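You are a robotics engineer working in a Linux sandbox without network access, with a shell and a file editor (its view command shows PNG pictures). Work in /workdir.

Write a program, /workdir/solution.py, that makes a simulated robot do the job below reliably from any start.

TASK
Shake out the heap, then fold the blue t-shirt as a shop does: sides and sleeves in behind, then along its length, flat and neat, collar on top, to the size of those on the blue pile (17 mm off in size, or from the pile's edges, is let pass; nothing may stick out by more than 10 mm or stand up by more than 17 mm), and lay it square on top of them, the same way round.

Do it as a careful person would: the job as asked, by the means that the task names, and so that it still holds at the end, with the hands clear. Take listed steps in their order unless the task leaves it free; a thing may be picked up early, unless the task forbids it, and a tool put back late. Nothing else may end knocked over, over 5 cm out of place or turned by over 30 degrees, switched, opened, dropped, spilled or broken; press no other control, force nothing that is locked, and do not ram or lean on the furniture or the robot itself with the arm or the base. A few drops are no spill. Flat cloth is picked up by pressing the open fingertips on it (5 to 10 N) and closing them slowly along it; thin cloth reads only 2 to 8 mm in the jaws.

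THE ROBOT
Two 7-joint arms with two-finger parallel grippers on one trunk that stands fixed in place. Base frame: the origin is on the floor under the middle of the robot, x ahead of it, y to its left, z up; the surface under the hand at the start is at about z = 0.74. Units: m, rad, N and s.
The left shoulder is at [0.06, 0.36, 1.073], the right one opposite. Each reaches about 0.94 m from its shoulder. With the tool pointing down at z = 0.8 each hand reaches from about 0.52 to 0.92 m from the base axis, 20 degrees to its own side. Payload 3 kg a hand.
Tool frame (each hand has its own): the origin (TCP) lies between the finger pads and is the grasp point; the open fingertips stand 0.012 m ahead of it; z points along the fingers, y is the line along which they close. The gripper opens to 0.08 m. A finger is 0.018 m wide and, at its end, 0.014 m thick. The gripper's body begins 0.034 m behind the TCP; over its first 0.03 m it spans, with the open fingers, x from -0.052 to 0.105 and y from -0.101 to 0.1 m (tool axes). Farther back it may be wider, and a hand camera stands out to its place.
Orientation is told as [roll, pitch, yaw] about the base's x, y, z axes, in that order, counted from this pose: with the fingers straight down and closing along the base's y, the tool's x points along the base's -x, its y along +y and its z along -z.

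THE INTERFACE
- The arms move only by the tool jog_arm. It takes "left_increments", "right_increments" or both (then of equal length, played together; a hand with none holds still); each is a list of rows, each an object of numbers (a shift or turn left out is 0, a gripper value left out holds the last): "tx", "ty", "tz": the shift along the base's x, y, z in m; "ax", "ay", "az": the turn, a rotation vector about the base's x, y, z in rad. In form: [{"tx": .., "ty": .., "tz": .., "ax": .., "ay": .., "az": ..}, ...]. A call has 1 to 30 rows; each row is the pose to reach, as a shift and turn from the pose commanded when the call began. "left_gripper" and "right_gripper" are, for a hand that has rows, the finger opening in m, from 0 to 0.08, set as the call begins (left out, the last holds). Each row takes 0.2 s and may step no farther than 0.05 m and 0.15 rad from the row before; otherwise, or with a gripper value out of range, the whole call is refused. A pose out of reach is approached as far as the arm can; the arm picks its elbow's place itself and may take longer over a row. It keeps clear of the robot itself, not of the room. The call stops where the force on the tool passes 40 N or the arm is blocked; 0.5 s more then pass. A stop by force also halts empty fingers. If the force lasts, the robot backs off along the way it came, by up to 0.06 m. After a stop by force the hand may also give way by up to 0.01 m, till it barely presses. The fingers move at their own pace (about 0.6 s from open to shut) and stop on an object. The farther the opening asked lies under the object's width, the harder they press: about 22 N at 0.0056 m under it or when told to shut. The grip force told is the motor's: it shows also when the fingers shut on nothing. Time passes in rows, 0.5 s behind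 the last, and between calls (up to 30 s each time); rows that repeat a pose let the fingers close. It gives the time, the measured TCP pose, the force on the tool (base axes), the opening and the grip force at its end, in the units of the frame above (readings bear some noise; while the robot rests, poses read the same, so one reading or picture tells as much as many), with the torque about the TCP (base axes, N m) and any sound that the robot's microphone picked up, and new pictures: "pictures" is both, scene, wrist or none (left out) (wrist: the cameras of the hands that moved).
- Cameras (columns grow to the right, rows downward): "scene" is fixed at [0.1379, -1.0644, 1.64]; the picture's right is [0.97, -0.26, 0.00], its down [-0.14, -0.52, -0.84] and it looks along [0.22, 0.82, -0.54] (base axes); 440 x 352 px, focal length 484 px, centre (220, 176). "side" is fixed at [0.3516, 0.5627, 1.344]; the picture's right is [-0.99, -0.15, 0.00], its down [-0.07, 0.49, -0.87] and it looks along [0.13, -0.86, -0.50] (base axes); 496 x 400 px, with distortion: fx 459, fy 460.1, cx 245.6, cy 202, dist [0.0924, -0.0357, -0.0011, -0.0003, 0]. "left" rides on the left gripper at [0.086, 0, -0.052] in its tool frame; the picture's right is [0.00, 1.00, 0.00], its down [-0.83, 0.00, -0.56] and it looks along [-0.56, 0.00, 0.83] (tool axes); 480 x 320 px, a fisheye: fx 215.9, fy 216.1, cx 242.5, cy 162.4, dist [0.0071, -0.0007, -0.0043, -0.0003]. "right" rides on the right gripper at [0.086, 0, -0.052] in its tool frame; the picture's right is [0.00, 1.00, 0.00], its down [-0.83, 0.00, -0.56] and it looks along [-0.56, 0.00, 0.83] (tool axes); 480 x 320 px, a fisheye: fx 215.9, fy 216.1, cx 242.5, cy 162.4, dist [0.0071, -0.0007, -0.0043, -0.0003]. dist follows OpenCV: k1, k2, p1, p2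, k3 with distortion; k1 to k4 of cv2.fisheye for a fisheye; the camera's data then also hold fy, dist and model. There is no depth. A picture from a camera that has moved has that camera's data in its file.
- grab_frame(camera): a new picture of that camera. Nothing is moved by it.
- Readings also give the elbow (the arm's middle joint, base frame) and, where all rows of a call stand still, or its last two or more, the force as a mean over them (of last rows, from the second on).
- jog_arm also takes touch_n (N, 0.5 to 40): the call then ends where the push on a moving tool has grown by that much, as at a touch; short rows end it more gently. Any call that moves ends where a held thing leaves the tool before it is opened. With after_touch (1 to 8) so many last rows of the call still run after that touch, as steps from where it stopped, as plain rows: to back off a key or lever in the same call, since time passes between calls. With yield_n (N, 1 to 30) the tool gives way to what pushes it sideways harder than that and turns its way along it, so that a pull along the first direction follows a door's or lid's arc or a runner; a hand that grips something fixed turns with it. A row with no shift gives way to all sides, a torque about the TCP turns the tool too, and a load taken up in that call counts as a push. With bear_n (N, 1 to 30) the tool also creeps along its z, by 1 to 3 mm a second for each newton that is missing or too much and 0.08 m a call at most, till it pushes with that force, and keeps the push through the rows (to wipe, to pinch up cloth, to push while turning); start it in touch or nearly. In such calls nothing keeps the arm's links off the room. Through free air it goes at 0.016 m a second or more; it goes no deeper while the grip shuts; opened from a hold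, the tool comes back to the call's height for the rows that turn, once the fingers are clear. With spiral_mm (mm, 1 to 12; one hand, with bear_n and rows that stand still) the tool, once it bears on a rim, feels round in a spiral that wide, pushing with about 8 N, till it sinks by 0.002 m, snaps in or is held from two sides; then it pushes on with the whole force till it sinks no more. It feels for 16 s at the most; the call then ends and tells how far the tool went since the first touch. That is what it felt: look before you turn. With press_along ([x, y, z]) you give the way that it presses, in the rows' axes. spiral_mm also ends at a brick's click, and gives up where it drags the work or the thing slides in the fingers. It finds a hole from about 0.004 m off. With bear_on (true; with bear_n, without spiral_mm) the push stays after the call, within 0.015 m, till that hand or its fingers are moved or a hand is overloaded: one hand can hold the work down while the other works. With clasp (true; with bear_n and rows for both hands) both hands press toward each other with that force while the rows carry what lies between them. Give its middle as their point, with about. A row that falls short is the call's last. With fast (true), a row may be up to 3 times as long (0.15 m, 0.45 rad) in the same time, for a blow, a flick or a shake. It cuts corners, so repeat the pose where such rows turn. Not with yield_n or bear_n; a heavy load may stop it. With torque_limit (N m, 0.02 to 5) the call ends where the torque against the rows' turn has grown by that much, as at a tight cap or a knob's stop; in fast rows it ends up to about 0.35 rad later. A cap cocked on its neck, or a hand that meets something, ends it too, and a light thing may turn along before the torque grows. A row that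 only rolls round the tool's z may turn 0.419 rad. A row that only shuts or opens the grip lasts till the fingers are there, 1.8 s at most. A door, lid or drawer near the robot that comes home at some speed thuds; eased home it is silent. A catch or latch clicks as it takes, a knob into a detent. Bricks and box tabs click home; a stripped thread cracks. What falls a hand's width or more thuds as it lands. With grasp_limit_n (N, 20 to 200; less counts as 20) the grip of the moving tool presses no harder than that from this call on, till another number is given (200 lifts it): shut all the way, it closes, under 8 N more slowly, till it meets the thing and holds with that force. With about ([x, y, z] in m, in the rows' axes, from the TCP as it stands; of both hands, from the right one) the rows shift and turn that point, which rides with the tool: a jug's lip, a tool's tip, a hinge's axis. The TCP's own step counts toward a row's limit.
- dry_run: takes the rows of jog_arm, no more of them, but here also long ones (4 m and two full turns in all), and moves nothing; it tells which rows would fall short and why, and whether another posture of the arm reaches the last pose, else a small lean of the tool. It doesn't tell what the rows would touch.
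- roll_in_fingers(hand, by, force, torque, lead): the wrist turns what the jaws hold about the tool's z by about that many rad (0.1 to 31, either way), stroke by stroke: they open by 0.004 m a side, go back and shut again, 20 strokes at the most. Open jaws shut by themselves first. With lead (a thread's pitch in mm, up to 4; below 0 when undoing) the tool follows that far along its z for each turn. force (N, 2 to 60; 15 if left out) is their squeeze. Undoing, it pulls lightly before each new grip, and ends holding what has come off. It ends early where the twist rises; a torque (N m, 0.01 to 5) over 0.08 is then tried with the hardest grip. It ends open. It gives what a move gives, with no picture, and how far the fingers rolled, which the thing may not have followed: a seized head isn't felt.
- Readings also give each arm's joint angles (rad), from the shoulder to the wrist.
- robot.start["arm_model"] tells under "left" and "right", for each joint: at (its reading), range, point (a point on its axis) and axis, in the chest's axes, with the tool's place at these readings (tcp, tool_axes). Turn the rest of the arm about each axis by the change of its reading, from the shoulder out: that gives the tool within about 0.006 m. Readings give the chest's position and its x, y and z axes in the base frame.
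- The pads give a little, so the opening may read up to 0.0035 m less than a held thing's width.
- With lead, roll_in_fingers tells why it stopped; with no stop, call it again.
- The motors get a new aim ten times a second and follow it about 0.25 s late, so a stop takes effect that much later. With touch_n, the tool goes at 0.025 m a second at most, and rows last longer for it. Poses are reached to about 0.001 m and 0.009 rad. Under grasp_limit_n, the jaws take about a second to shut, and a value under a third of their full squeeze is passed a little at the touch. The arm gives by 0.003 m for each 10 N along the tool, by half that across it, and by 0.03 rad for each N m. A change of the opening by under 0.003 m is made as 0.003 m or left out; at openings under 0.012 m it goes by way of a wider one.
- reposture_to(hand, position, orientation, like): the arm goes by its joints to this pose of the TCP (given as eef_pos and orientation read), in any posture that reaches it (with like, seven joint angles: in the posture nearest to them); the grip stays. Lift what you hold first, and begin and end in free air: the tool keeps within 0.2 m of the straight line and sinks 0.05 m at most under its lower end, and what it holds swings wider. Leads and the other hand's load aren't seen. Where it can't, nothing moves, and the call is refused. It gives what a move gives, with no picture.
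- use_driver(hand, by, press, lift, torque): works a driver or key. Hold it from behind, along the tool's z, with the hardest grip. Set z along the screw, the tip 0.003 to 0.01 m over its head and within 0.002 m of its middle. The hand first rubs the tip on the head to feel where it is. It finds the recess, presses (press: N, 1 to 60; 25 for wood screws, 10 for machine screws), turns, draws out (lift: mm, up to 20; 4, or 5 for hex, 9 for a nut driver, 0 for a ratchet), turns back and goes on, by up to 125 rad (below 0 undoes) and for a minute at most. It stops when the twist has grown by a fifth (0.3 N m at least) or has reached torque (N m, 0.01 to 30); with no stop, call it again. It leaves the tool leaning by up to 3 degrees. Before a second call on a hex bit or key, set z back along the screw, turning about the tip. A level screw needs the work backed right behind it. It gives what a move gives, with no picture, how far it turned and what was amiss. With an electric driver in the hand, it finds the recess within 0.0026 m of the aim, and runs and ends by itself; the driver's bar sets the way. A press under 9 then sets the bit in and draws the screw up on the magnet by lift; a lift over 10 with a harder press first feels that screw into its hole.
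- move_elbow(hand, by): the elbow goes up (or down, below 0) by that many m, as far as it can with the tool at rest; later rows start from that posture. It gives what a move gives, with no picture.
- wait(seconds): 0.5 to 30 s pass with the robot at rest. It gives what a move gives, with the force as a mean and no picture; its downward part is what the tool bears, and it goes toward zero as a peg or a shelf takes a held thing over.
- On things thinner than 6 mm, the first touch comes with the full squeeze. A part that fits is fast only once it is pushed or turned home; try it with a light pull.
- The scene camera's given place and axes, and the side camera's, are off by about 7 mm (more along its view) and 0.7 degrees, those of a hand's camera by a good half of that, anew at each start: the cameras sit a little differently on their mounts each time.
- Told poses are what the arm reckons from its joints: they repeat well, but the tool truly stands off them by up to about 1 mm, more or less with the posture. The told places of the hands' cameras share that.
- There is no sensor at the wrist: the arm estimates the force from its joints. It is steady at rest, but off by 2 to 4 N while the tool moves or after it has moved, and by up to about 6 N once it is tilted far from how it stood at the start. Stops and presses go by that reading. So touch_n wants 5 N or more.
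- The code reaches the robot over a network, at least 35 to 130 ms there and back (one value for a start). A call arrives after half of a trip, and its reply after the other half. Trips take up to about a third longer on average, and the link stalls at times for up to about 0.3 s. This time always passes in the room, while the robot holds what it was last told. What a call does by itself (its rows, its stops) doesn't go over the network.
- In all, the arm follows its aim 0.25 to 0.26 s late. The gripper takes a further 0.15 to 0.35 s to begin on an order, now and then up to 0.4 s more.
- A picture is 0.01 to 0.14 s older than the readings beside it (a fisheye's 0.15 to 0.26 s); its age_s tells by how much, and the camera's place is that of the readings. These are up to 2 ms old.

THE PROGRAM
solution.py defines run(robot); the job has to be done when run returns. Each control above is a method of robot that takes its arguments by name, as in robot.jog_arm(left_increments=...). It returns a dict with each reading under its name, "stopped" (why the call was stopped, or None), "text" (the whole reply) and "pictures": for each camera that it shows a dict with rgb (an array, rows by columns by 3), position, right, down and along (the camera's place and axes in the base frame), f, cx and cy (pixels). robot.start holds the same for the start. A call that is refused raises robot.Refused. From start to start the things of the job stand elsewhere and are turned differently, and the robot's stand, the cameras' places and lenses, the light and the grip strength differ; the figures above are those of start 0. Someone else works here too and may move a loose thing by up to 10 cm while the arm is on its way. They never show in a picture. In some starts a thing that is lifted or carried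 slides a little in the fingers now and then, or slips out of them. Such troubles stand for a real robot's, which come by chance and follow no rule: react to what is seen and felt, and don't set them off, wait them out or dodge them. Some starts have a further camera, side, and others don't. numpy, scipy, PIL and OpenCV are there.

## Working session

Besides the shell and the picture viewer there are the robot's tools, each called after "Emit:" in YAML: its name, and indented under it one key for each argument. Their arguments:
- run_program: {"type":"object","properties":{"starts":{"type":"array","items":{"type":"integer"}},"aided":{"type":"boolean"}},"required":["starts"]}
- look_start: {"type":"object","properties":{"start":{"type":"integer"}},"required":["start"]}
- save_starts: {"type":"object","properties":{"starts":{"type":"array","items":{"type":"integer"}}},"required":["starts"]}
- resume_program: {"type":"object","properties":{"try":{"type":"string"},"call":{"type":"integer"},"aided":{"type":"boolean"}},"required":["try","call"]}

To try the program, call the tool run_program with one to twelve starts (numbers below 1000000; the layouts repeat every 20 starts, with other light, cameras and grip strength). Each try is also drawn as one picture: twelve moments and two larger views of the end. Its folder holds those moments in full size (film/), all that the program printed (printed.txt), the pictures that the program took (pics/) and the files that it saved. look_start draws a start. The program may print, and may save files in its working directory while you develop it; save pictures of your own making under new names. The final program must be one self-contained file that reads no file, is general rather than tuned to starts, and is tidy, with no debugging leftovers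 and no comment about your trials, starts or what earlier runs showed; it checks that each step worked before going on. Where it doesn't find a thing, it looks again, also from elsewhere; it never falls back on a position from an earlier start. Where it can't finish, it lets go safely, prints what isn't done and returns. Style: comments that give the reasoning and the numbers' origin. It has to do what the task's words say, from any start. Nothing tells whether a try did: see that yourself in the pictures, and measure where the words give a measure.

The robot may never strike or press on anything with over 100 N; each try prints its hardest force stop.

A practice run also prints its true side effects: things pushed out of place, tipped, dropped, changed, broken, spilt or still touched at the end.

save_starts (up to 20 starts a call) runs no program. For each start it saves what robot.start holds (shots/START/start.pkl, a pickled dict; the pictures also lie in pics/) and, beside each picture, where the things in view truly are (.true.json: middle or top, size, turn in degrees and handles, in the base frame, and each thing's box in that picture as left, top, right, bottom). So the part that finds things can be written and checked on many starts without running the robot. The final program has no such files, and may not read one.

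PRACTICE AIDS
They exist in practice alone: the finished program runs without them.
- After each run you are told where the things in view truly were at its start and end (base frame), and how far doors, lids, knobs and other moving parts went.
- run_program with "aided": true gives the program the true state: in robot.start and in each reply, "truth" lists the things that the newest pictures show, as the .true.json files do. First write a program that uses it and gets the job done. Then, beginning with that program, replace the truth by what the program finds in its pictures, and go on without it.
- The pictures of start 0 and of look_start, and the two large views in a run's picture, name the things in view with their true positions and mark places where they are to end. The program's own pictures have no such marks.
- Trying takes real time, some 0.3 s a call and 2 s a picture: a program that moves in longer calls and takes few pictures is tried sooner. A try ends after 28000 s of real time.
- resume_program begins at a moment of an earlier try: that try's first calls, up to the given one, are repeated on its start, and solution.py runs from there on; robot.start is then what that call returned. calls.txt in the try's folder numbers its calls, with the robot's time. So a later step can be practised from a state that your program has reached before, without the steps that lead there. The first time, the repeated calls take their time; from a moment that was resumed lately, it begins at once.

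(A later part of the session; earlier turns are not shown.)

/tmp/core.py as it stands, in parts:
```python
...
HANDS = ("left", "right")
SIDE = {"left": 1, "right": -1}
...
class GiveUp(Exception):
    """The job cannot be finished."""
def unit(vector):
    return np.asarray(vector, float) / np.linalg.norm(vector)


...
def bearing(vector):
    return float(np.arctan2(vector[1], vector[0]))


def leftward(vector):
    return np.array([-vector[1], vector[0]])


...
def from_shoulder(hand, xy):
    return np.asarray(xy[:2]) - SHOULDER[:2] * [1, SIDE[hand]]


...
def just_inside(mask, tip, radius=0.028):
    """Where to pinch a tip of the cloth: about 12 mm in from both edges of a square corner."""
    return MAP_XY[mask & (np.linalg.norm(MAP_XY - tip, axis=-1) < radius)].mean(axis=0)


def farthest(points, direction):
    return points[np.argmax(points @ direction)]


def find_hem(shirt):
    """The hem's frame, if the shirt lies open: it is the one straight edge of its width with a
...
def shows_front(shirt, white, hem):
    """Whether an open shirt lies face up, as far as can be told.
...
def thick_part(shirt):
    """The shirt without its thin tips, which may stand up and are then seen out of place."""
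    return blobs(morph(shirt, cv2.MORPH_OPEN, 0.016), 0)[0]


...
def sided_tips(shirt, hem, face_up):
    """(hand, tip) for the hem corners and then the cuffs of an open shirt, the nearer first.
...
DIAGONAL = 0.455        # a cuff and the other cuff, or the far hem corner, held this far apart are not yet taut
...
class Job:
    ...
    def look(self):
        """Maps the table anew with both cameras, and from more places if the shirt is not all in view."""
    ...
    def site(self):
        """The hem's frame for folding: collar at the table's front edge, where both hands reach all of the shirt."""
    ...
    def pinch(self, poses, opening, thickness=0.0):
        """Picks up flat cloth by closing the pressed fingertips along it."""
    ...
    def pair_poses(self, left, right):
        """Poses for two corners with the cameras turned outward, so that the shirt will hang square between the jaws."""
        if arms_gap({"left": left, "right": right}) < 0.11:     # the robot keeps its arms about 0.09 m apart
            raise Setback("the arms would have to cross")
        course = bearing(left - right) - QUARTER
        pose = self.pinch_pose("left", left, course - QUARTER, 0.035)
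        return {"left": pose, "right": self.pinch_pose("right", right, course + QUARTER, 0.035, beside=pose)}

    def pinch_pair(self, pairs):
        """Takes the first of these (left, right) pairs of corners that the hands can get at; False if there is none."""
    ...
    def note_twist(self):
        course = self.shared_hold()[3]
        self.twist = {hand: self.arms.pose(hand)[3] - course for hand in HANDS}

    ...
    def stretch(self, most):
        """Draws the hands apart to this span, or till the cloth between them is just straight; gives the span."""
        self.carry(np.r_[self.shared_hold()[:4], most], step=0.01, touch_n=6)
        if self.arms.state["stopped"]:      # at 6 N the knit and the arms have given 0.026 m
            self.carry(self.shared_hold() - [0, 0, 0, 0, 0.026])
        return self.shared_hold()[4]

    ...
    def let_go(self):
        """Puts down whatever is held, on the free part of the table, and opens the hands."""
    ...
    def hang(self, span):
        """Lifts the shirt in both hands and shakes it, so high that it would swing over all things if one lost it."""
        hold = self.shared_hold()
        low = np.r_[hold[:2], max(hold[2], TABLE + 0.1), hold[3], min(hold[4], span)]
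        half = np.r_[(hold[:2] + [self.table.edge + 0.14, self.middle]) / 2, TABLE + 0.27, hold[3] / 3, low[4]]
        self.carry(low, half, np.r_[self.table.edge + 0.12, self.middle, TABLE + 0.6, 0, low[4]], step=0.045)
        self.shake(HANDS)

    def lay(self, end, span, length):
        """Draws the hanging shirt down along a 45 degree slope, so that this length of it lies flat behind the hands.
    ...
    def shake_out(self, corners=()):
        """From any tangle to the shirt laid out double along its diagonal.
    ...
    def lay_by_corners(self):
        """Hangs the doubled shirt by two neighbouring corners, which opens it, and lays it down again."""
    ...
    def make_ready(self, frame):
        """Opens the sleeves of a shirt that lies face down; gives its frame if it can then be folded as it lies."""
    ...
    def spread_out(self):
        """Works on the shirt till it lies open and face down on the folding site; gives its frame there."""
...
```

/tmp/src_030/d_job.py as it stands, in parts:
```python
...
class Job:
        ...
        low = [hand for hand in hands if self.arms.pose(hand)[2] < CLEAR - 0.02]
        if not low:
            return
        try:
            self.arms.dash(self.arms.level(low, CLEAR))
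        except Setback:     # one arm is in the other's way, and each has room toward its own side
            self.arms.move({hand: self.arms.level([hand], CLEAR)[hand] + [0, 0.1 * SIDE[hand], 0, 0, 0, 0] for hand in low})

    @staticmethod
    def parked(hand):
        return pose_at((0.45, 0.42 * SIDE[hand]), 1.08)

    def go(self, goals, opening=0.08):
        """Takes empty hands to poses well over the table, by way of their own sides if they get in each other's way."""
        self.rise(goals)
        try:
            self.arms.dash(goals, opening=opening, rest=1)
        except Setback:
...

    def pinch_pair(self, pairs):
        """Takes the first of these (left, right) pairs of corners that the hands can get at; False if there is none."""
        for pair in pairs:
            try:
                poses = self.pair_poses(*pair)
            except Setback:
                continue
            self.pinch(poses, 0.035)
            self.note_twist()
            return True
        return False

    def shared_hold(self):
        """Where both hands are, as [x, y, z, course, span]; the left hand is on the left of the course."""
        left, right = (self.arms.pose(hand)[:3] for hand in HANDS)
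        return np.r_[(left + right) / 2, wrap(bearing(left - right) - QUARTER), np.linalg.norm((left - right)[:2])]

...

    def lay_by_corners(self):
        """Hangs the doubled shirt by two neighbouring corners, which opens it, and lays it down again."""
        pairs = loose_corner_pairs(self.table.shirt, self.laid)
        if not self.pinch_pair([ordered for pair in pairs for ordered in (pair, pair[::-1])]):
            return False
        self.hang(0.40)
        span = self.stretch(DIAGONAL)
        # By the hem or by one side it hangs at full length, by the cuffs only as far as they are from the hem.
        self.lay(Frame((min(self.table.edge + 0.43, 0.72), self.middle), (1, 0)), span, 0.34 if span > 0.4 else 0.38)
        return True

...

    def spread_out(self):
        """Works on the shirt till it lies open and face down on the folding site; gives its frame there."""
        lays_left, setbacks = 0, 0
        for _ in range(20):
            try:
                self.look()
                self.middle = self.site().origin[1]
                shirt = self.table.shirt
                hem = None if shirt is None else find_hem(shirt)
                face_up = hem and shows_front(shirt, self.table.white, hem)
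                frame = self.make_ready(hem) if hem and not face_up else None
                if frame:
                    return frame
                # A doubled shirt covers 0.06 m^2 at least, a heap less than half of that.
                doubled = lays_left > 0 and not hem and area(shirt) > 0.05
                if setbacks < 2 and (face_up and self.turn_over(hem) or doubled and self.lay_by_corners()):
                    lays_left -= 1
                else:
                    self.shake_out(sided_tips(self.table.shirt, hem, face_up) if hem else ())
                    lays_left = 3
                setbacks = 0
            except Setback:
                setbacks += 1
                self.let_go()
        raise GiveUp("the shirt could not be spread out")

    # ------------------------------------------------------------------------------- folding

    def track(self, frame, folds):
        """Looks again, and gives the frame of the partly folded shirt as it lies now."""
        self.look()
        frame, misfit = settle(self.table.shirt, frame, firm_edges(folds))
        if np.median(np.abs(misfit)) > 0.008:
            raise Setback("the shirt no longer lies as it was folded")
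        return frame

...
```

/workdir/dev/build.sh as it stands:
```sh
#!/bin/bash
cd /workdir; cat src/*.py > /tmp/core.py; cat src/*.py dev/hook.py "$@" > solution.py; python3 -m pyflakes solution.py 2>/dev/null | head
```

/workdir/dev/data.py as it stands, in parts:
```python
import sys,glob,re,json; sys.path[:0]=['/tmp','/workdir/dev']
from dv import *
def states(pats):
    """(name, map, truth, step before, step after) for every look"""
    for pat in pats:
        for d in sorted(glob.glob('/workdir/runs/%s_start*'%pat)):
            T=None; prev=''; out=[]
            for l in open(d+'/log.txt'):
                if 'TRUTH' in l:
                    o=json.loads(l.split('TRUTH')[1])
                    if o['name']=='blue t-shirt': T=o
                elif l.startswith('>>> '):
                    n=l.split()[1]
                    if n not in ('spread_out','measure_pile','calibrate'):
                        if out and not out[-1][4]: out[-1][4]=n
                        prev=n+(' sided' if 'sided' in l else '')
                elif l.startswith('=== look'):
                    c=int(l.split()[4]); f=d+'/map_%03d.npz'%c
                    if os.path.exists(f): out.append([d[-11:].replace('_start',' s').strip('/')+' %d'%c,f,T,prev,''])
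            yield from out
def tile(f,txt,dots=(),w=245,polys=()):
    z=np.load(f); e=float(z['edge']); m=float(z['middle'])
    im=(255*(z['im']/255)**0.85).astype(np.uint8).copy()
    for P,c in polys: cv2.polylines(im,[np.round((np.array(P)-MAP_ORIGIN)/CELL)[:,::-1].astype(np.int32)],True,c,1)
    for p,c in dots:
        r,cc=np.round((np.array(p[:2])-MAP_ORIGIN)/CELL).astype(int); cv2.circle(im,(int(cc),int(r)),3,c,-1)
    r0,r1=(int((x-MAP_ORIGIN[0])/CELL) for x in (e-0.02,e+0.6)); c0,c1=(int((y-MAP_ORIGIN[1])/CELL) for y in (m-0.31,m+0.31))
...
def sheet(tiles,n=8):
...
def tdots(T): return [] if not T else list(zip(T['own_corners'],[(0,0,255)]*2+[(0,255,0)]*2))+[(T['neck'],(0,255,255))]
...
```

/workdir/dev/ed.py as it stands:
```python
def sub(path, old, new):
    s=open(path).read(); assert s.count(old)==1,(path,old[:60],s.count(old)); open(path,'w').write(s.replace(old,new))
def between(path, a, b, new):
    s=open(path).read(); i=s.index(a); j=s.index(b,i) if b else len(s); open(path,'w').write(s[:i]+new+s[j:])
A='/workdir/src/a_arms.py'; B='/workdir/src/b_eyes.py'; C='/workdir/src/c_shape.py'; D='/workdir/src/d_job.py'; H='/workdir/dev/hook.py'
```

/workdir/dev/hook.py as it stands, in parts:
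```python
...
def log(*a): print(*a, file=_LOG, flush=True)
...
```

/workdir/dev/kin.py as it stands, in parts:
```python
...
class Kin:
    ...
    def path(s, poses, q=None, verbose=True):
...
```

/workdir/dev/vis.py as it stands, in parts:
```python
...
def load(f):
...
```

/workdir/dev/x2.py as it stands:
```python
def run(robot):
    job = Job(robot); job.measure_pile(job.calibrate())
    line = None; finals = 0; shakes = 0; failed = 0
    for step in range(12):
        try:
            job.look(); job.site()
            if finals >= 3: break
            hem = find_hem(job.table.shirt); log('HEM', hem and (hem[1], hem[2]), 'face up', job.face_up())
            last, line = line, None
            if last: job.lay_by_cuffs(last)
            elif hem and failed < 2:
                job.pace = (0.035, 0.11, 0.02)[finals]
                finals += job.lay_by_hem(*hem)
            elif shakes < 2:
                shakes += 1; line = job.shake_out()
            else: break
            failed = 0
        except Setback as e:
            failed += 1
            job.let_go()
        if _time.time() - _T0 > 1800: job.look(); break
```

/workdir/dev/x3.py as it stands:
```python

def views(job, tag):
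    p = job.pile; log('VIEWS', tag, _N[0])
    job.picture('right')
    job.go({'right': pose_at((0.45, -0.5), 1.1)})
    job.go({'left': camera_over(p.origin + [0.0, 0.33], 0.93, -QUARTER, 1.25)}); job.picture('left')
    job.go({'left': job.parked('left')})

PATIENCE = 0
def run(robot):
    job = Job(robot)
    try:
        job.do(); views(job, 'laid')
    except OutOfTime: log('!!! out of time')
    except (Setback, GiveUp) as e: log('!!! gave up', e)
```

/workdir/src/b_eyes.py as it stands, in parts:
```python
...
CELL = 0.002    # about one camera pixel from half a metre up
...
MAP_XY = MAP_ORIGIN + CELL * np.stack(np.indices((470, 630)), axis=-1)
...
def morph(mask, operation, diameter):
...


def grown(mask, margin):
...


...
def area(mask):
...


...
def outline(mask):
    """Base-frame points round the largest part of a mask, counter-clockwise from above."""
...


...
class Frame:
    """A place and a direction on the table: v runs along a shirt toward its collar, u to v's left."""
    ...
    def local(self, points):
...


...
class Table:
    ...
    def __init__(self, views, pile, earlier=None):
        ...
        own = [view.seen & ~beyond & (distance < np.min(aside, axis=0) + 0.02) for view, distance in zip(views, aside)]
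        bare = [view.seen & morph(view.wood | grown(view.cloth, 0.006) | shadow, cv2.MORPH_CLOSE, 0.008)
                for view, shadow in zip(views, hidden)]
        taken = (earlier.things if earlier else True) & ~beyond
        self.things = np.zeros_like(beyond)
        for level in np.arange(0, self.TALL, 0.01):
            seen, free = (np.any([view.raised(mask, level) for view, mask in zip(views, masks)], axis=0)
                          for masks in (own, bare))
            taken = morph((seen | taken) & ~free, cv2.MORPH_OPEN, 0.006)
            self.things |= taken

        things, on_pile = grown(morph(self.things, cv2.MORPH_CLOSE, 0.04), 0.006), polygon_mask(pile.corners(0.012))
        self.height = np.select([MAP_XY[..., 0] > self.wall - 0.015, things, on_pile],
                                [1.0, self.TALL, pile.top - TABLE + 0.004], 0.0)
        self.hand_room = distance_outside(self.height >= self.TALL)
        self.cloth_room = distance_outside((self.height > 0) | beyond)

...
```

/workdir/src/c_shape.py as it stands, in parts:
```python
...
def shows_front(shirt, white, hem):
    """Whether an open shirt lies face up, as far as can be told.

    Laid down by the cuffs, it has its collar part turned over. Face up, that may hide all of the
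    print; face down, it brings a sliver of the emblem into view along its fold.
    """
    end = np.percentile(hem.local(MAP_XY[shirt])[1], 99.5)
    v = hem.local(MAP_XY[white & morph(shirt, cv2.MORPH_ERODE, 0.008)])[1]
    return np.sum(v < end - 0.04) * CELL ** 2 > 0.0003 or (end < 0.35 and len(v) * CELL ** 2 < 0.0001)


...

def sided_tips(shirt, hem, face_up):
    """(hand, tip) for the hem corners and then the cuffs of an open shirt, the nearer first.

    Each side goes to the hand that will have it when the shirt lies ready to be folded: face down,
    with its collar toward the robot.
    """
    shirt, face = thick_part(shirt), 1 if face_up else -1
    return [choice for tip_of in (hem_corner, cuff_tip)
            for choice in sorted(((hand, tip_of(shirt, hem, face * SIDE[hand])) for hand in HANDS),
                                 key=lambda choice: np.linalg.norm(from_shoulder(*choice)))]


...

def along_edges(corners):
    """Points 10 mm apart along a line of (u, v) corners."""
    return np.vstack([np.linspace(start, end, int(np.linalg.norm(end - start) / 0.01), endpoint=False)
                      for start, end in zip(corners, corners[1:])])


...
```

View /workdir/view/m.png

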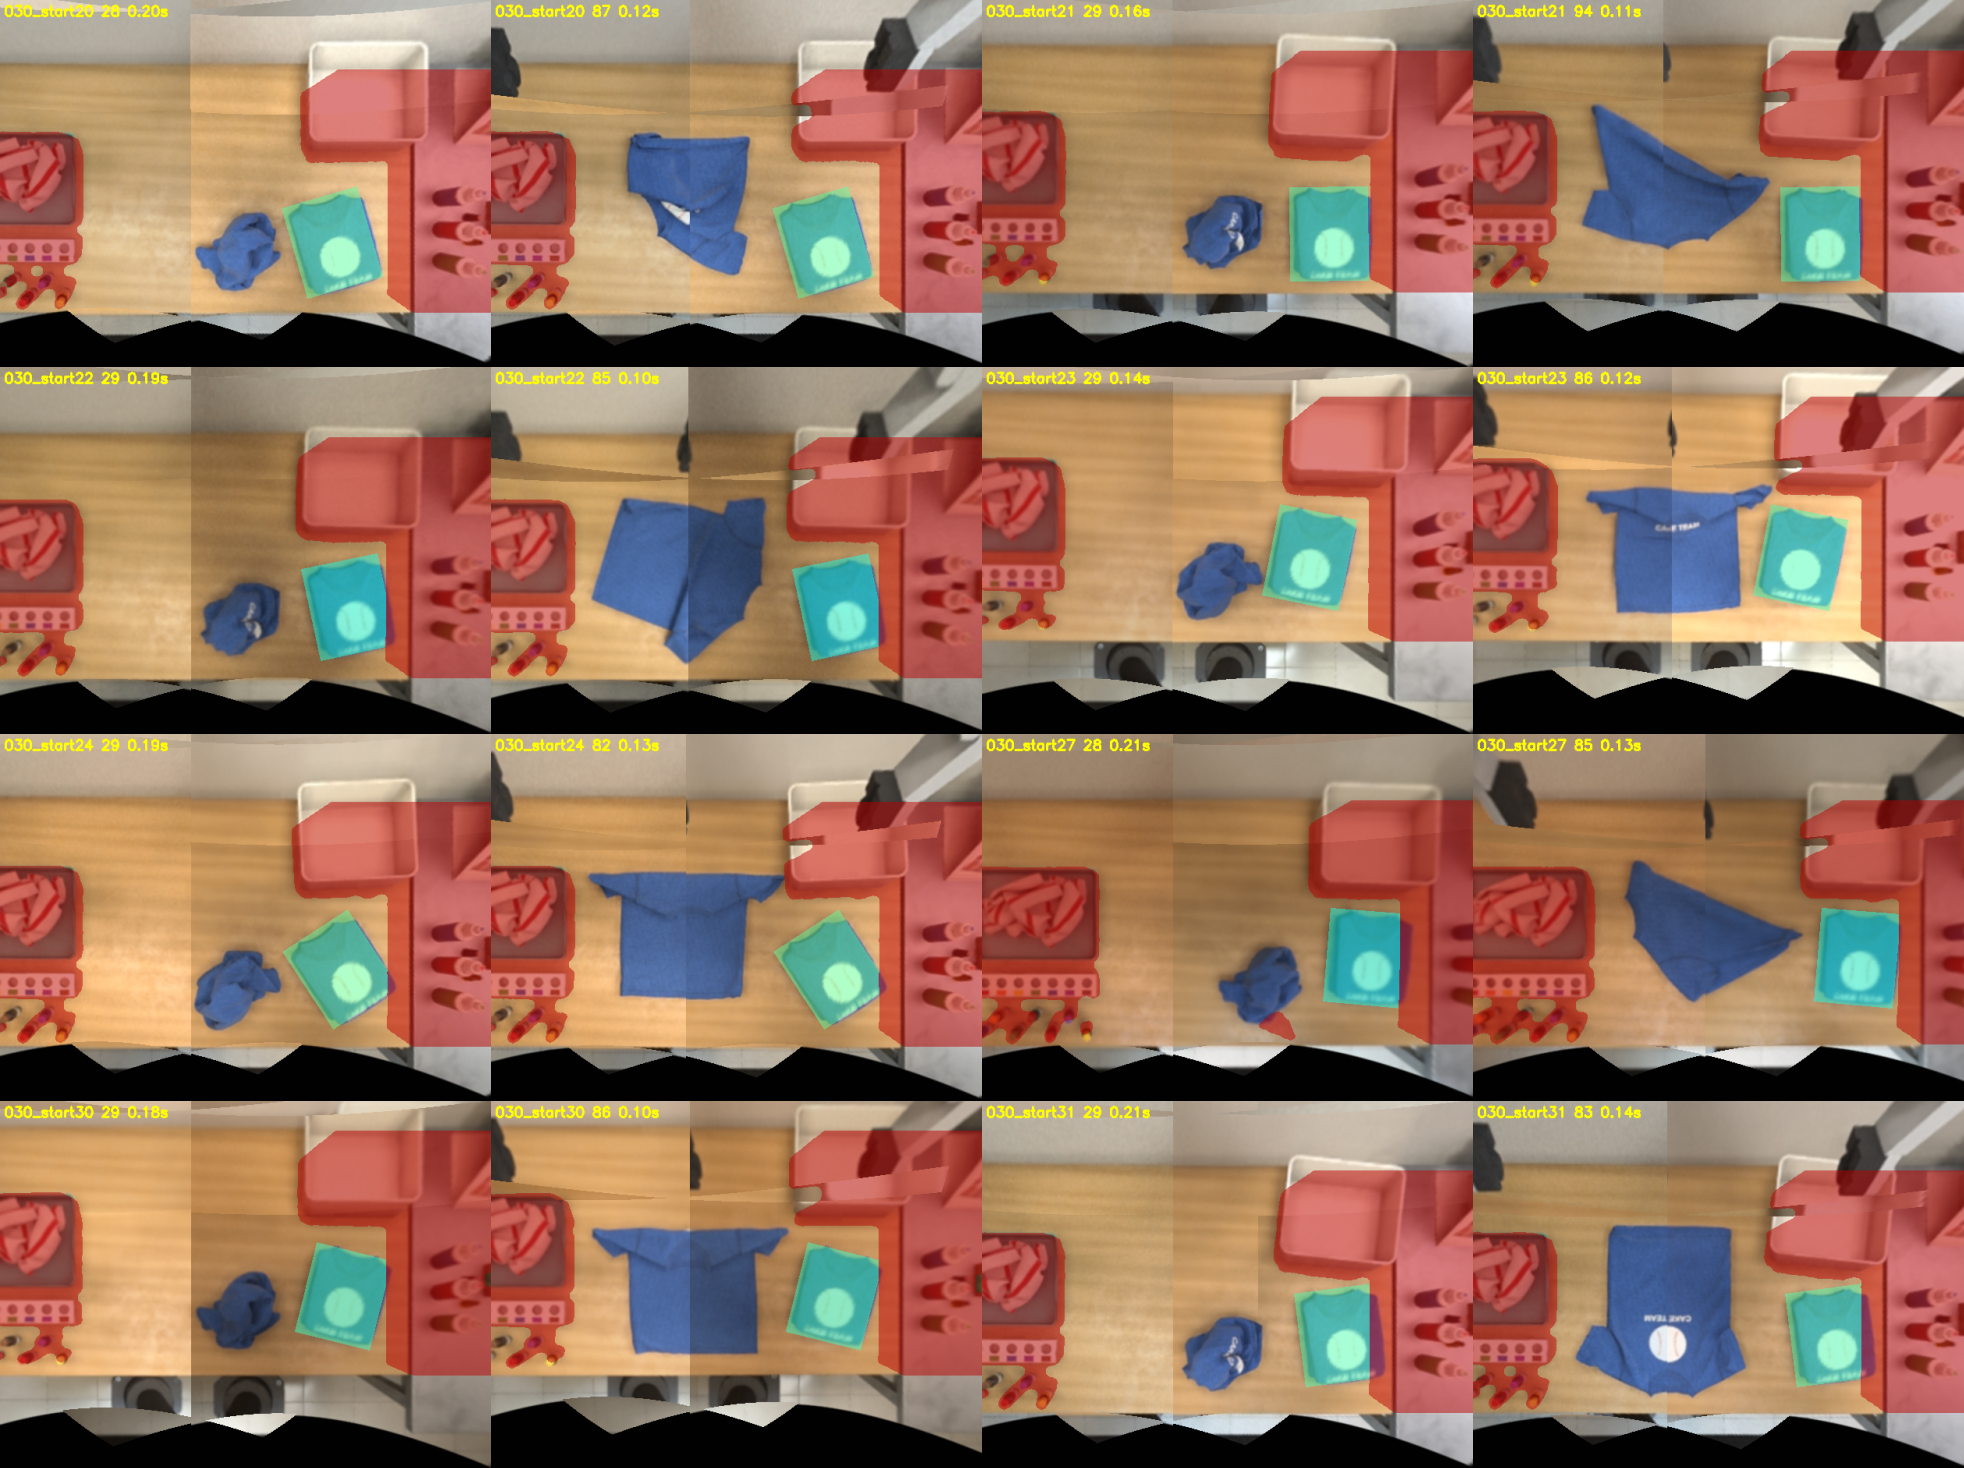

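```bash
cd /workdir; python3 - <<'E'
import sys; sys.path.insert(0,'/workdir/dev')
from ed import *
sub(B,"            taken = morph((seen | taken) & ~free, cv2.MORPH_OPEN, 0.006)\n","            # Out of view, a level is like the one under it and a little wider, as a basket flares.\n            taken = morph((seen | grown(taken, CELL)) & ~free, cv2.MORPH_OPEN, 0.006)\n")
E
dev/build.sh dev/x3.py; cd dev; cat > t_face.py <<'E'
from data import *
for n,f,T,p,a in states(sys.argv[1:]):
    z=np.load(f); shirt,white=z['shirt'],z['white']
    if not T or area(shirt)<0.08 or p in ('fold_side','push_in'): continue
    hem=find_hem(shirt)
    c=np.array(T['own_corners'])[:,:2]; 
    mid=(c[0]+c[1])/2; al=unit((c[2]+c[3])/2-mid); sgn=np.sign((c[0]-c[1])@leftward(al))
    if hem is None:
        if area(shirt)>0.097: print(n,p,'no hem, area %.3f'%area(shirt))
        continue
    ok=np.linalg.norm(hem.origin-mid)<0.04
    end=np.percentile(hem.local(MAP_XY[shirt])[1],99.5)
    v=hem.local(MAP_XY[white&grown(shirt,0.004)])[1]; ve=hem.local(MAP_XY[white&morph(shirt,cv2.MORPH_ERODE,0.008)])[1]
    print(f'{n:14s} {p[:14]:14s} true {"U" if sgn<0 else "D"} {"" if ok else "FALSE HEM"} ang {np.degrees(bearing(hem.along)):.0f} area {area(shirt):.3f} end {end:.3f} inside {(v<end-0.04).sum()} rim {(v>=end-0.04).sum()} eroded {(ve<end-0.04).sum()} {(ve>=end-0.04).sum()} ->', 'U' if shows_front(shirt,white,hem) else 'D')
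E
python3 t_face.py 021 028 030 | sort -k1,1 -s | awk '{print}' > /tmp/face.txt; grep -v 'end 0.4' /tmp/face.txt; echo; grep 'end 0.4' /tmp/face.txt | grep -E 'FALSE|true U.*-> D|true D.*-> U'
```

```text
021 s0 71      shake_out      true U  ang -21 area 0.109 end 0.311 inside 24 rim 0 eroded 0 0 -> U
021 s2 69      shake_out      true U  ang -23 area 0.112 end 0.320 inside 1 rim 0 eroded 0 0 -> U
021 s2 121 lay_by_corners no hem, area 0.102
021 s3 71 shake_out no hem, area 0.102
021 s3 87      lay_by_corners true D  ang -5 area 0.119 end 0.340 inside 785 rim 0 eroded 770 0 -> U
021 s5 110     lay_by_corners true D  ang -8 area 0.104 end 0.311 inside 28 rim 0 eroded 12 0 -> U
021 s5 143     lay_by_corners true D  ang -1 area 0.106 end 0.303 inside 21 rim 0 eroded 0 0 -> U
021 s6 68      shake_out      true U  ang -23 area 0.103 end 0.287 inside 1 rim 354 eroded 0 247 -> D
021 s6 85      lay_by_hem     true D  ang 179 area 0.139 end 0.398 inside 2056 rim 7 eroded 2056 0 -> U
021 s6 155     lay_by_hem     true U  ang 177 area 0.139 end 0.397 inside 0 rim 8 eroded 0 0 -> D
021 s8 68      shake_out      true U  ang -22 area 0.106 end 0.295 inside 56 rim 305 eroded 0 206 -> D
021 s8 123     lay_by_corners true U  ang 177 area 0.138 end 0.391 inside 4 rim 121 eroded 0 0 -> D
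028 s12 88     lay_by_corners true U  ang 101 area 0.127 end 0.381 inside 9 rim 0 eroded 0 0 -> D
028 s12 129    open_sleeve    true U  ang -169 area 0.129 end 0.391 inside 0 rim 0 eroded 0 0 -> D
028 s12 160 draw_in no hem, area 0.110
028 s12 169 draw_in no hem, area 0.106
028 s12 178 draw_in no hem, area 0.105
028 s14 66     shake_out      true U  ang -28 area 0.106 end 0.305 inside 0 rim 0 eroded 0 0 -> U
028 s14 100    lay_by_hem     true U  ang 177 area 0.137 end 0.399 inside 0 rim 1 eroded 0 0 -> D
028 s14 182    lay_by_hem     true U  ang -178 area 0.137 end 0.397 inside 0 rim 2 eroded 0 0 -> D
028 s14 237    lay_by_corners true D  ang 2 area 0.111 end 0.314 inside 0 rim 0 eroded 0 0 -> U
028 s15 85     lay_by_corners true D  ang -97 area 0.127 end 0.394 inside 1699 rim 0 eroded 1691 0 -> U
028 s15 89     let_go         true D  ang -97 area 0.127 end 0.395 inside 1725 rim 0 eroded 1714 0 -> U
028 s15 93     let_go         true D  ang -97 area 0.126 end 0.395 inside 1712 rim 0 eroded 1707 0 -> U
028 s15 150    lay_by_corners true D FALSE HEM ang 175 area 0.125 end 0.372 inside 1685 rim 15 eroded 1685 0 -> U
028 s15 167    lay_by_hem     true D  ang 173 area 0.106 end 0.378 inside 1841 rim 20 eroded 1838 0 -> U
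028 s15 185    lay_by_hem     true D  ang 92 area 0.119 end 0.370 inside 2047 rim 0 eroded 2028 0 -> U
028 s15 202    lay_by_hem     true D  ang 83 area 0.116 end 0.372 inside 1934 rim 0 eroded 1911 0 -> U
028 s15 214    let_go         true D  ang 84 area 0.116 end 0.371 inside 1902 rim 0 eroded 1877 0 -> U
028 s16 67     shake_out      true U  ang -24 area 0.104 end 0.299 inside 0 rim 112 eroded 0 47 -> D
028 s16 126 shake_out no hem, area 0.103
028 s16 141    lay_by_corners true U  ang -2 area 0.106 end 0.301 inside 1 rim 298 eroded 0 168 -> D
028 s16 176    let_go         true D  ang 98 area 0.112 end 0.382 inside 1552 rim 0 eroded 1547 0 -> U
028 s16 194    let_go         true D  ang 86 area 0.103 end 0.356 inside 2043 rim 18 eroded 2002 17 -> U
028 s17 84     lay_by_corners true U  ang 0 area 0.109 end 0.306 inside 30 rim 285 eroded 0 183 -> D
028 s17 116    lay_by_hem     true D  ang 87 area 0.116 end 0.382 inside 1757 rim 0 eroded 1754 0 -> U
028 s17 132    lay_by_hem     true U  ang -178 area 0.127 end 0.397 inside 0 rim 9 eroded 0 0 -> D
028 s17 193 draw_in no hem, area 0.111
028 s17 202 draw_in no hem, area 0.110
028 s17 211 draw_in no hem, area 0.110
028 s18 66 shake_out no hem, area 0.102
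028 s18 82     lay_by_corners true D  ang 2 area 0.107 end 0.310 inside 79 rim 0 eroded 0 0 -> U
028 s18 98     lay_by_hem     true U  ang 85 area 0.103 end 0.328 inside 25 rim 2 eroded 0 0 -> U
028 s18 114    lay_by_hem     true U  ang -177 area 0.130 end 0.387 inside 0 rim 66 eroded 0 0 -> D
028 s18 130    lay_by_hem     true U  ang 179 area 0.130 end 0.396 inside 0 rim 45 eroded 0 0 -> D
028 s18 146    lay_by_hem     true U  ang 180 area 0.132 end 0.397 inside 0 rim 44 eroded 0 0 -> D
028 s18 162    lay_by_hem     true U  ang -178 area 0.131 end 0.397 inside 1 rim 46 eroded 0 0 -> D
028 s18 186    open_sleeve    true U  ang -173 area 0.131 end 0.395 inside 0 rim 66 eroded 0 0 -> D
028 s18 193    open_sleeve    true U  ang -173 area 0.136 end 0.395 inside 17 rim 61 eroded 0 0 -> D
028 s18 224 draw_in no hem, area 0.120
028 s18 233 draw_in no hem, area 0.116
028 s18 242    draw_in        true U FALSE HEM ang -89 area 0.114 end 0.331 inside 64 rim 0 eroded 0 0 -> U
028 s19 100    lay_by_corners true U  ang 5 area 0.108 end 0.319 inside 6 rim 152 eroded 0 77 -> D
028 s19 118 lay_by_hem no hem, area 0.109
028 s19 173    lay_by_corners true D  ang 4 area 0.114 end 0.321 inside 23 rim 0 eroded 5 0 -> U
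028 s19 190    lay_by_hem     true U  ang -83 area 0.123 end 0.384 inside 14 rim 4 eroded 0 0 -> D
030 s20 204    lay_by_corners true U  ang -3 area 0.117 end 0.337 inside 54 rim 0 eroded 0 0 -> U
030 s21 67     shake_out      true U  ang -20 area 0.100 end 0.289 inside 2 rim 244 eroded 0 123 -> D
030 s21 110    lay_by_corners true D  ang 0 area 0.110 end 0.310 inside 9 rim 0 eroded 0 0 -> U
030 s22 85     lay_by_corners true U  ang -109 area 0.128 end 0.383 inside 3 rim 0 eroded 0 0 -> D
030 s22 130    lay_by_corners true D  ang -107 area 0.127 end 0.377 inside 1350 rim 0 eroded 1350 0 -> U
030 s22 172    lay_by_corners true D  ang 4 area 0.105 end 0.315 inside 58 rim 0 eroded 31 0 -> D
030 s22 216    lay_by_corners true U  ang 1 area 0.110 end 0.311 inside 1 rim 157 eroded 0 61 -> D
030 s23 86     lay_by_corners true D  ang 4 area 0.105 end 0.311 inside 45 rim 0 eroded 25 0 -> U
030 s23 174    lay_by_corners true D  ang 4 area 0.110 end 0.317 inside 19 rim 0 eroded 0 0 -> U
030 s24 82     lay_by_corners true D  ang -1 area 0.110 end 0.311 inside 5 rim 0 eroded 0 0 -> U
030 s27 102    lay_by_corners true D FALSE HEM ang -179 area 0.122 end 0.377 inside 1902 rim 69 eroded 1875 0 -> U
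030 s27 148    lay_by_corners true U FALSE HEM ang -179 area 0.117 end 0.354 inside 0 rim 99 eroded 0 0 -> D
030 s27 191    lay_by_corners true U FALSE HEM ang -7 area 0.099 end 0.392 inside 149 rim 0 eroded 0 0 -> D
030 s30 86     lay_by_corners true U  ang 1 area 0.112 end 0.315 inside 2 rim 16 eroded 0 0 -> U
030 s30 150    lay_by_corners true D  ang -4 area 0.110 end 0.319 inside 56 rim 0 eroded 53 0 -> D
030 s31 67     shake_out      true U  ang -30 area 0.104 end 0.316 inside 22 rim 0 eroded 0 0 -> U
030 s31 128 lay_by_corners no hem, area 0.130
030 s31 145 lay_by_corners no hem, area 0.098
030 s31 162 lay_by_corners no hem, area 0.106
030 s31 201    shake_out      true U  ang -23 area 0.101 end 0.290 inside 26 rim 564 eroded 0 401 -> D

021 s1 88      lay_by_hem     true D  ang -175 area 0.135 end 0.402 inside 1851 rim 1 eroded 1851 0 -> U
021 s3 106     lay_by_hem     true U  ang -176 area 0.136 end 0.416 inside 0 rim 4 eroded 0 0 -> D
021 s6 120     lay_by_hem     true D  ang -179 area 0.136 end 0.403 inside 2010 rim 8 eroded 2010 0 -> U
021 s8 88      lay_by_hem     true D  ang 178 area 0.141 end 0.416 inside 2232 rim 71 eroded 2092 0 -> U
021 s8 140     lay_by_hem     true U  ang 180 area 0.142 end 0.414 inside 0 rim 88 eroded 0 0 -> D
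028 s12 105    lay_by_hem     true U  ang 178 area 0.130 end 0.405 inside 0 rim 1 eroded 0 0 -> D
028 s12 122    lay_by_hem     true U  ang 177 area 0.131 end 0.401 inside 0 rim 0 eroded 0 0 -> D
028 s14 116    lay_by_hem     true U  ang 179 area 0.136 end 0.402 inside 0 rim 6 eroded 0 0 -> D
028 s14 132    lay_by_hem     true U  ang -180 area 0.137 end 0.401 inside 0 rim 4 eroded 0 0 -> D
028 s14 149    lay_by_hem     true U  ang -179 area 0.137 end 0.402 inside 0 rim 1 eroded 0 0 -> D
028 s14 165    lay_by_hem     true U  ang 180 area 0.137 end 0.401 inside 0 rim 0 eroded 0 0 -> D
028 s15 238    lay_by_hem     true U  ang 176 area 0.147 end 0.423 inside 0 rim 13 eroded 0 0 -> D
028 s16 158    lay_by_hem     true D  ang 173 area 0.142 end 0.417 inside 1823 rim 2 eroded 1823 0 -> U
028 s17 99     lay_by_hem     true D  ang -179 area 0.142 end 0.414 inside 2106 rim 1 eroded 2106 0 -> U
028 s17 147    lay_by_hem     true U  ang 178 area 0.131 end 0.402 inside 0 rim 17 eroded 0 0 -> D
028 s17 155    open_sleeve    true U  ang -168 area 0.135 end 0.405 inside 1 rim 19 eroded 0 0 -> D
028 s17 162    open_sleeve    true U  ang -174 area 0.136 end 0.401 inside 0 rim 2 eroded 0 0 -> D
028 s18 178    lay_by_hem     true U  ang -180 area 0.136 end 0.403 inside 0 rim 42 eroded 0 0 -> D
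028 s19 206    lay_by_hem     true U  ang -178 area 0.139 end 0.423 inside 0 rim 0 eroded 0 0 -> D
028 s19 213    open_sleeve    true U  ang -179 area 0.143 end 0.422 inside 0 rim 0 eroded 0 0 -> D
028 s19 220    open_sleeve    true U  ang 168 area 0.145 end 0.420 inside 0 rim 1 eroded 0 0 -> D
030 s21 125    turn_over      true U  ang 177 area 0.148 end 0.421 inside 0 rim 8 eroded 0 0 -> D
030 s23 104    turn_over      true U  ang 180 area 0.141 end 0.420 inside 16 rim 13 eroded 0 0 -> D
030 s23 117    open_sleeve    true U  ang -179 area 0.146 end 0.420 inside 15 rim 16 eroded 0 0 -> D
030 s23 127    open_sleeve    true U  ang 179 area 0.146 end 0.418 inside 28 rim 14 eroded 0 0 -> D
030 s23 192    turn_over      true U  ang 178 area 0.144 end 0.423 inside 1 rim 20 eroded 0 0 -> D
030 s23 202    open_sleeve    true U  ang 178 area 0.143 end 0.415 inside 0 rim 16 eroded 0 0 -> D
030 s23 212    open_sleeve    true U  ang 180 area 0.141 end 0.413 inside 1 rim 13 eroded 0 0 -> D
030 s24 97     turn_over      true U  ang -177 area 0.134 end 0.423 inside 0 rim 0 eroded 0 0 -> D
030 s24 109    open_sleeve    true U  ang -177 area 0.142 end 0.409 inside 0 rim 0 eroded 0 0 -> D
030 s30 104    turn_over      true D  ang -178 area 0.135 end 0.401 inside 1919 rim 2 eroded 1919 0 -> U
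030 s30 197    lay_by_corners true U FALSE HEM ang 81 area 0.113 end 0.405 inside 11 rim 0 eroded 0 0 -> D
030 s31 83     turn_over      true D  ang 178 area 0.141 end 0.417 inside 1977 rim 37 eroded 1977 0 -> U
```

```bash
cd /workdir; python3 - <<'E'
import sys; sys.path.insert(0,'/workdir/dev')
from ed import *
sub(C,"(end < 0.35 and len(v) * CELL ** 2 < 0.0001)","(end < 0.35 and np.sum(v >= end - 0.04) * CELL ** 2 < 0.0001)")
between(C,"def sided_tips","def along_edges",'''def sided_tips(shirt, hem, face_up, tip_of):
    """The hem corner or the cuff of an open shirt that is each hand's to take.

    Each side goes to the hand that will have it when the shirt lies ready to be folded: face down,
    with its collar toward the robot.
    """
    return {hand: tip_of(thick_part(shirt), hem, SIDE[hand] if face_up else -SIDE[hand]) for hand in HANDS}


def loose_pairs(shirt, laid):
    """Pairs of tips to hang a shirt by that was laid down doubled, heading this way; the best first.

    The corner that lies farthest off the fold is a cuff, and the end of the fold that is farther
    from it is the other cuff. The nearer end, a hem corner, opens the shirt too, but sideways.
    """
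    tips = cv2.approxPolyDP(cv2.convexHull(outline(thick_part(shirt)).astype(np.float32)), 0.003, True)[:, 0]
    ends = [farthest(tips, laid + side * leftward(laid)) for side in (1, -1)]
    depth = np.abs((tips - ends[0]) @ leftward(unit(ends[1] - ends[0])))
    # The share of cloth round a tip is 1/4 at a true corner and nears 1/2 along an edge.
    bluntness = np.array([shirt[np.linalg.norm(MAP_XY - tip, axis=-1) < 0.05].mean() for tip in tips])
    loose = tips[np.argmax(np.where(depth > 0.5 * depth.max(), depth - 0.6 * bluntness, -1))]
    ends.sort(key=lambda end: -np.linalg.norm(end - loose))
    return [dict(zip(HANDS, pair)) for end in ends if np.linalg.norm(end - loose) > 0.2
            for pair in ((end, loose), (loose, end))]


''')
between(D,"    def pinch_pair(self, pairs):","    def shared_hold",'''    def pinch_pair(self, pairs):
        """Takes the first of these pairs of tips, one for each hand, that can be got at; False if there is none."""
        shirt = thick_part(self.table.shirt)
        # A tip that lies against something can still be taken farther in.
        for pair, radii in itertools.product(pairs, ((0.028, 0.028), (0.028, 0.05), (0.05, 0.028), (0.07, 0.07))):
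            try:
                poses = self.pair_poses(*(just_inside(shirt, pair[hand], radius) for hand, radius in zip(HANDS, radii)))
            except Setback:
                continue
            self.pinch(poses, 0.035)
            self.note_twist()
            return True
        return False

''')
between(D,"    def lay_by_corners(self):","    @staticmethod\n    def hand_for",'''    def lay_by_cuffs(self, pairs):
        """Hangs the shirt by its cuffs, which opens it, and lays it down with the hem toward the robot."""
        if not self.pinch_pair(pairs):
            return False
        self.hang(0.40)
        span = self.stretch(DIAGONAL)
        # It hangs only as far as the cuffs are from the hem; a lesser span means that it is held otherwise.
        self.lay(Frame((min(self.table.edge + 0.43, 0.72), self.middle), (1, 0)), span, 0.34 if span > 0.4 else 0.38)
        return True

    def turn_over(self, corners):
        """Hangs a shirt that lies face up by its hem corners and lays it face down on the folding site.

        As it is lifted, its sleeves droop toward its back. So they end on top if they curl, where
        they can be swept open; without the turn they would end underneath, out of reach.
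        """
        if not self.pinch_pair([corners]):
            return False
        self.hang(0.29)
        span = self.stretch(0.302)      # the hem's width, less what lies beyond the fingers
        self.lay(Frame(self.site().origin - [0.015, 0], (1, 0)), span, 0.41)
        return True

''')
between(D,"    def spread_out(self):","    # ------------------------------------------------------------------------------- folding",'''    def spread_out(self):
        """Works on the shirt till it lies open and face down on the folding site; gives its frame there.

        It goes from a heap to doubled, to open and face up, to face down; after each step it is
        looked at, and the next is chosen from how it lies.
        """
        lays_left, setbacks = 0, 0
        for _ in range(24):
            try:
                self.look()
                self.middle = self.site().origin[1]
                shirt, corners, pairs = self.table.shirt, [], []
                hem = None if shirt is None else find_hem(shirt)
                face_up = hem and shows_front(shirt, self.table.white, hem)
                if hem:
                    frame = None if face_up else self.make_ready(hem)
                    if frame:
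                        return frame
                    corners = [sided_tips(self.table.shirt, hem, face_up, tip_of) for tip_of in (hem_corner, cuff_tip)]
                    pairs = corners[1:]
                elif lays_left and shirt is not None and area(shirt) > 0.05:    # a heap covers 0.03 m^2
                    pairs = loose_pairs(shirt, self.laid)
                if setbacks < 2 and (face_up and self.turn_over(corners[0]) or lays_left and self.lay_by_cuffs(pairs)):
                    lays_left = max(lays_left - 1, 0)
                else:
                    self.shake_out([choice for tips in corners for choice in sorted(
                        tips.items(), key=lambda choice: np.linalg.norm(from_shoulder(*choice)))])
                    lays_left = 4
                setbacks = 0
            except Setback:
                setbacks += 1
                self.let_go()
        raise GiveUp("the shirt could not be spread out")

''')
s=open(H).read().replace('lay_by_corners','lay_by_cuffs'); open(H,'w').write(s)
E
dev/build.sh dev/x3.py; cd dev; cat > t_dbl.py <<'E'
from data import *
tiles=[]
for n,f,T,p,a in states(sys.argv[1:]):
    if not p.startswith('shake_out'): continue
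    shirt=np.load(f)['shirt']
    if area(shirt)<0.05 or find_hem(shirt): continue
    d=os.path.dirname(f); L=open(d+'/log.txt').read(); i=L.index('=== look at call %d '%int(f[-7:-4]))
    m=re.findall(r'release<lay.*L\[([-\d.]+), ([-\d.]+).*R\[([-\d.]+), ([-\d.]+)',L[:i])[-1]; l,r=np.array(list(map(float,m))).reshape(2,2)
    P=loose_pairs(shirt,-leftward(unit(l-r)))[0]; b=thick_part(shirt)
    tiles.append(tile(f,n,tdots(T)[:4]+[(just_inside(b,t),(255,255,255)) for t in P.values()]))
sheet(tiles)
E
python3 t_dbl.py 021 028 030
```

```text
(no output)
```

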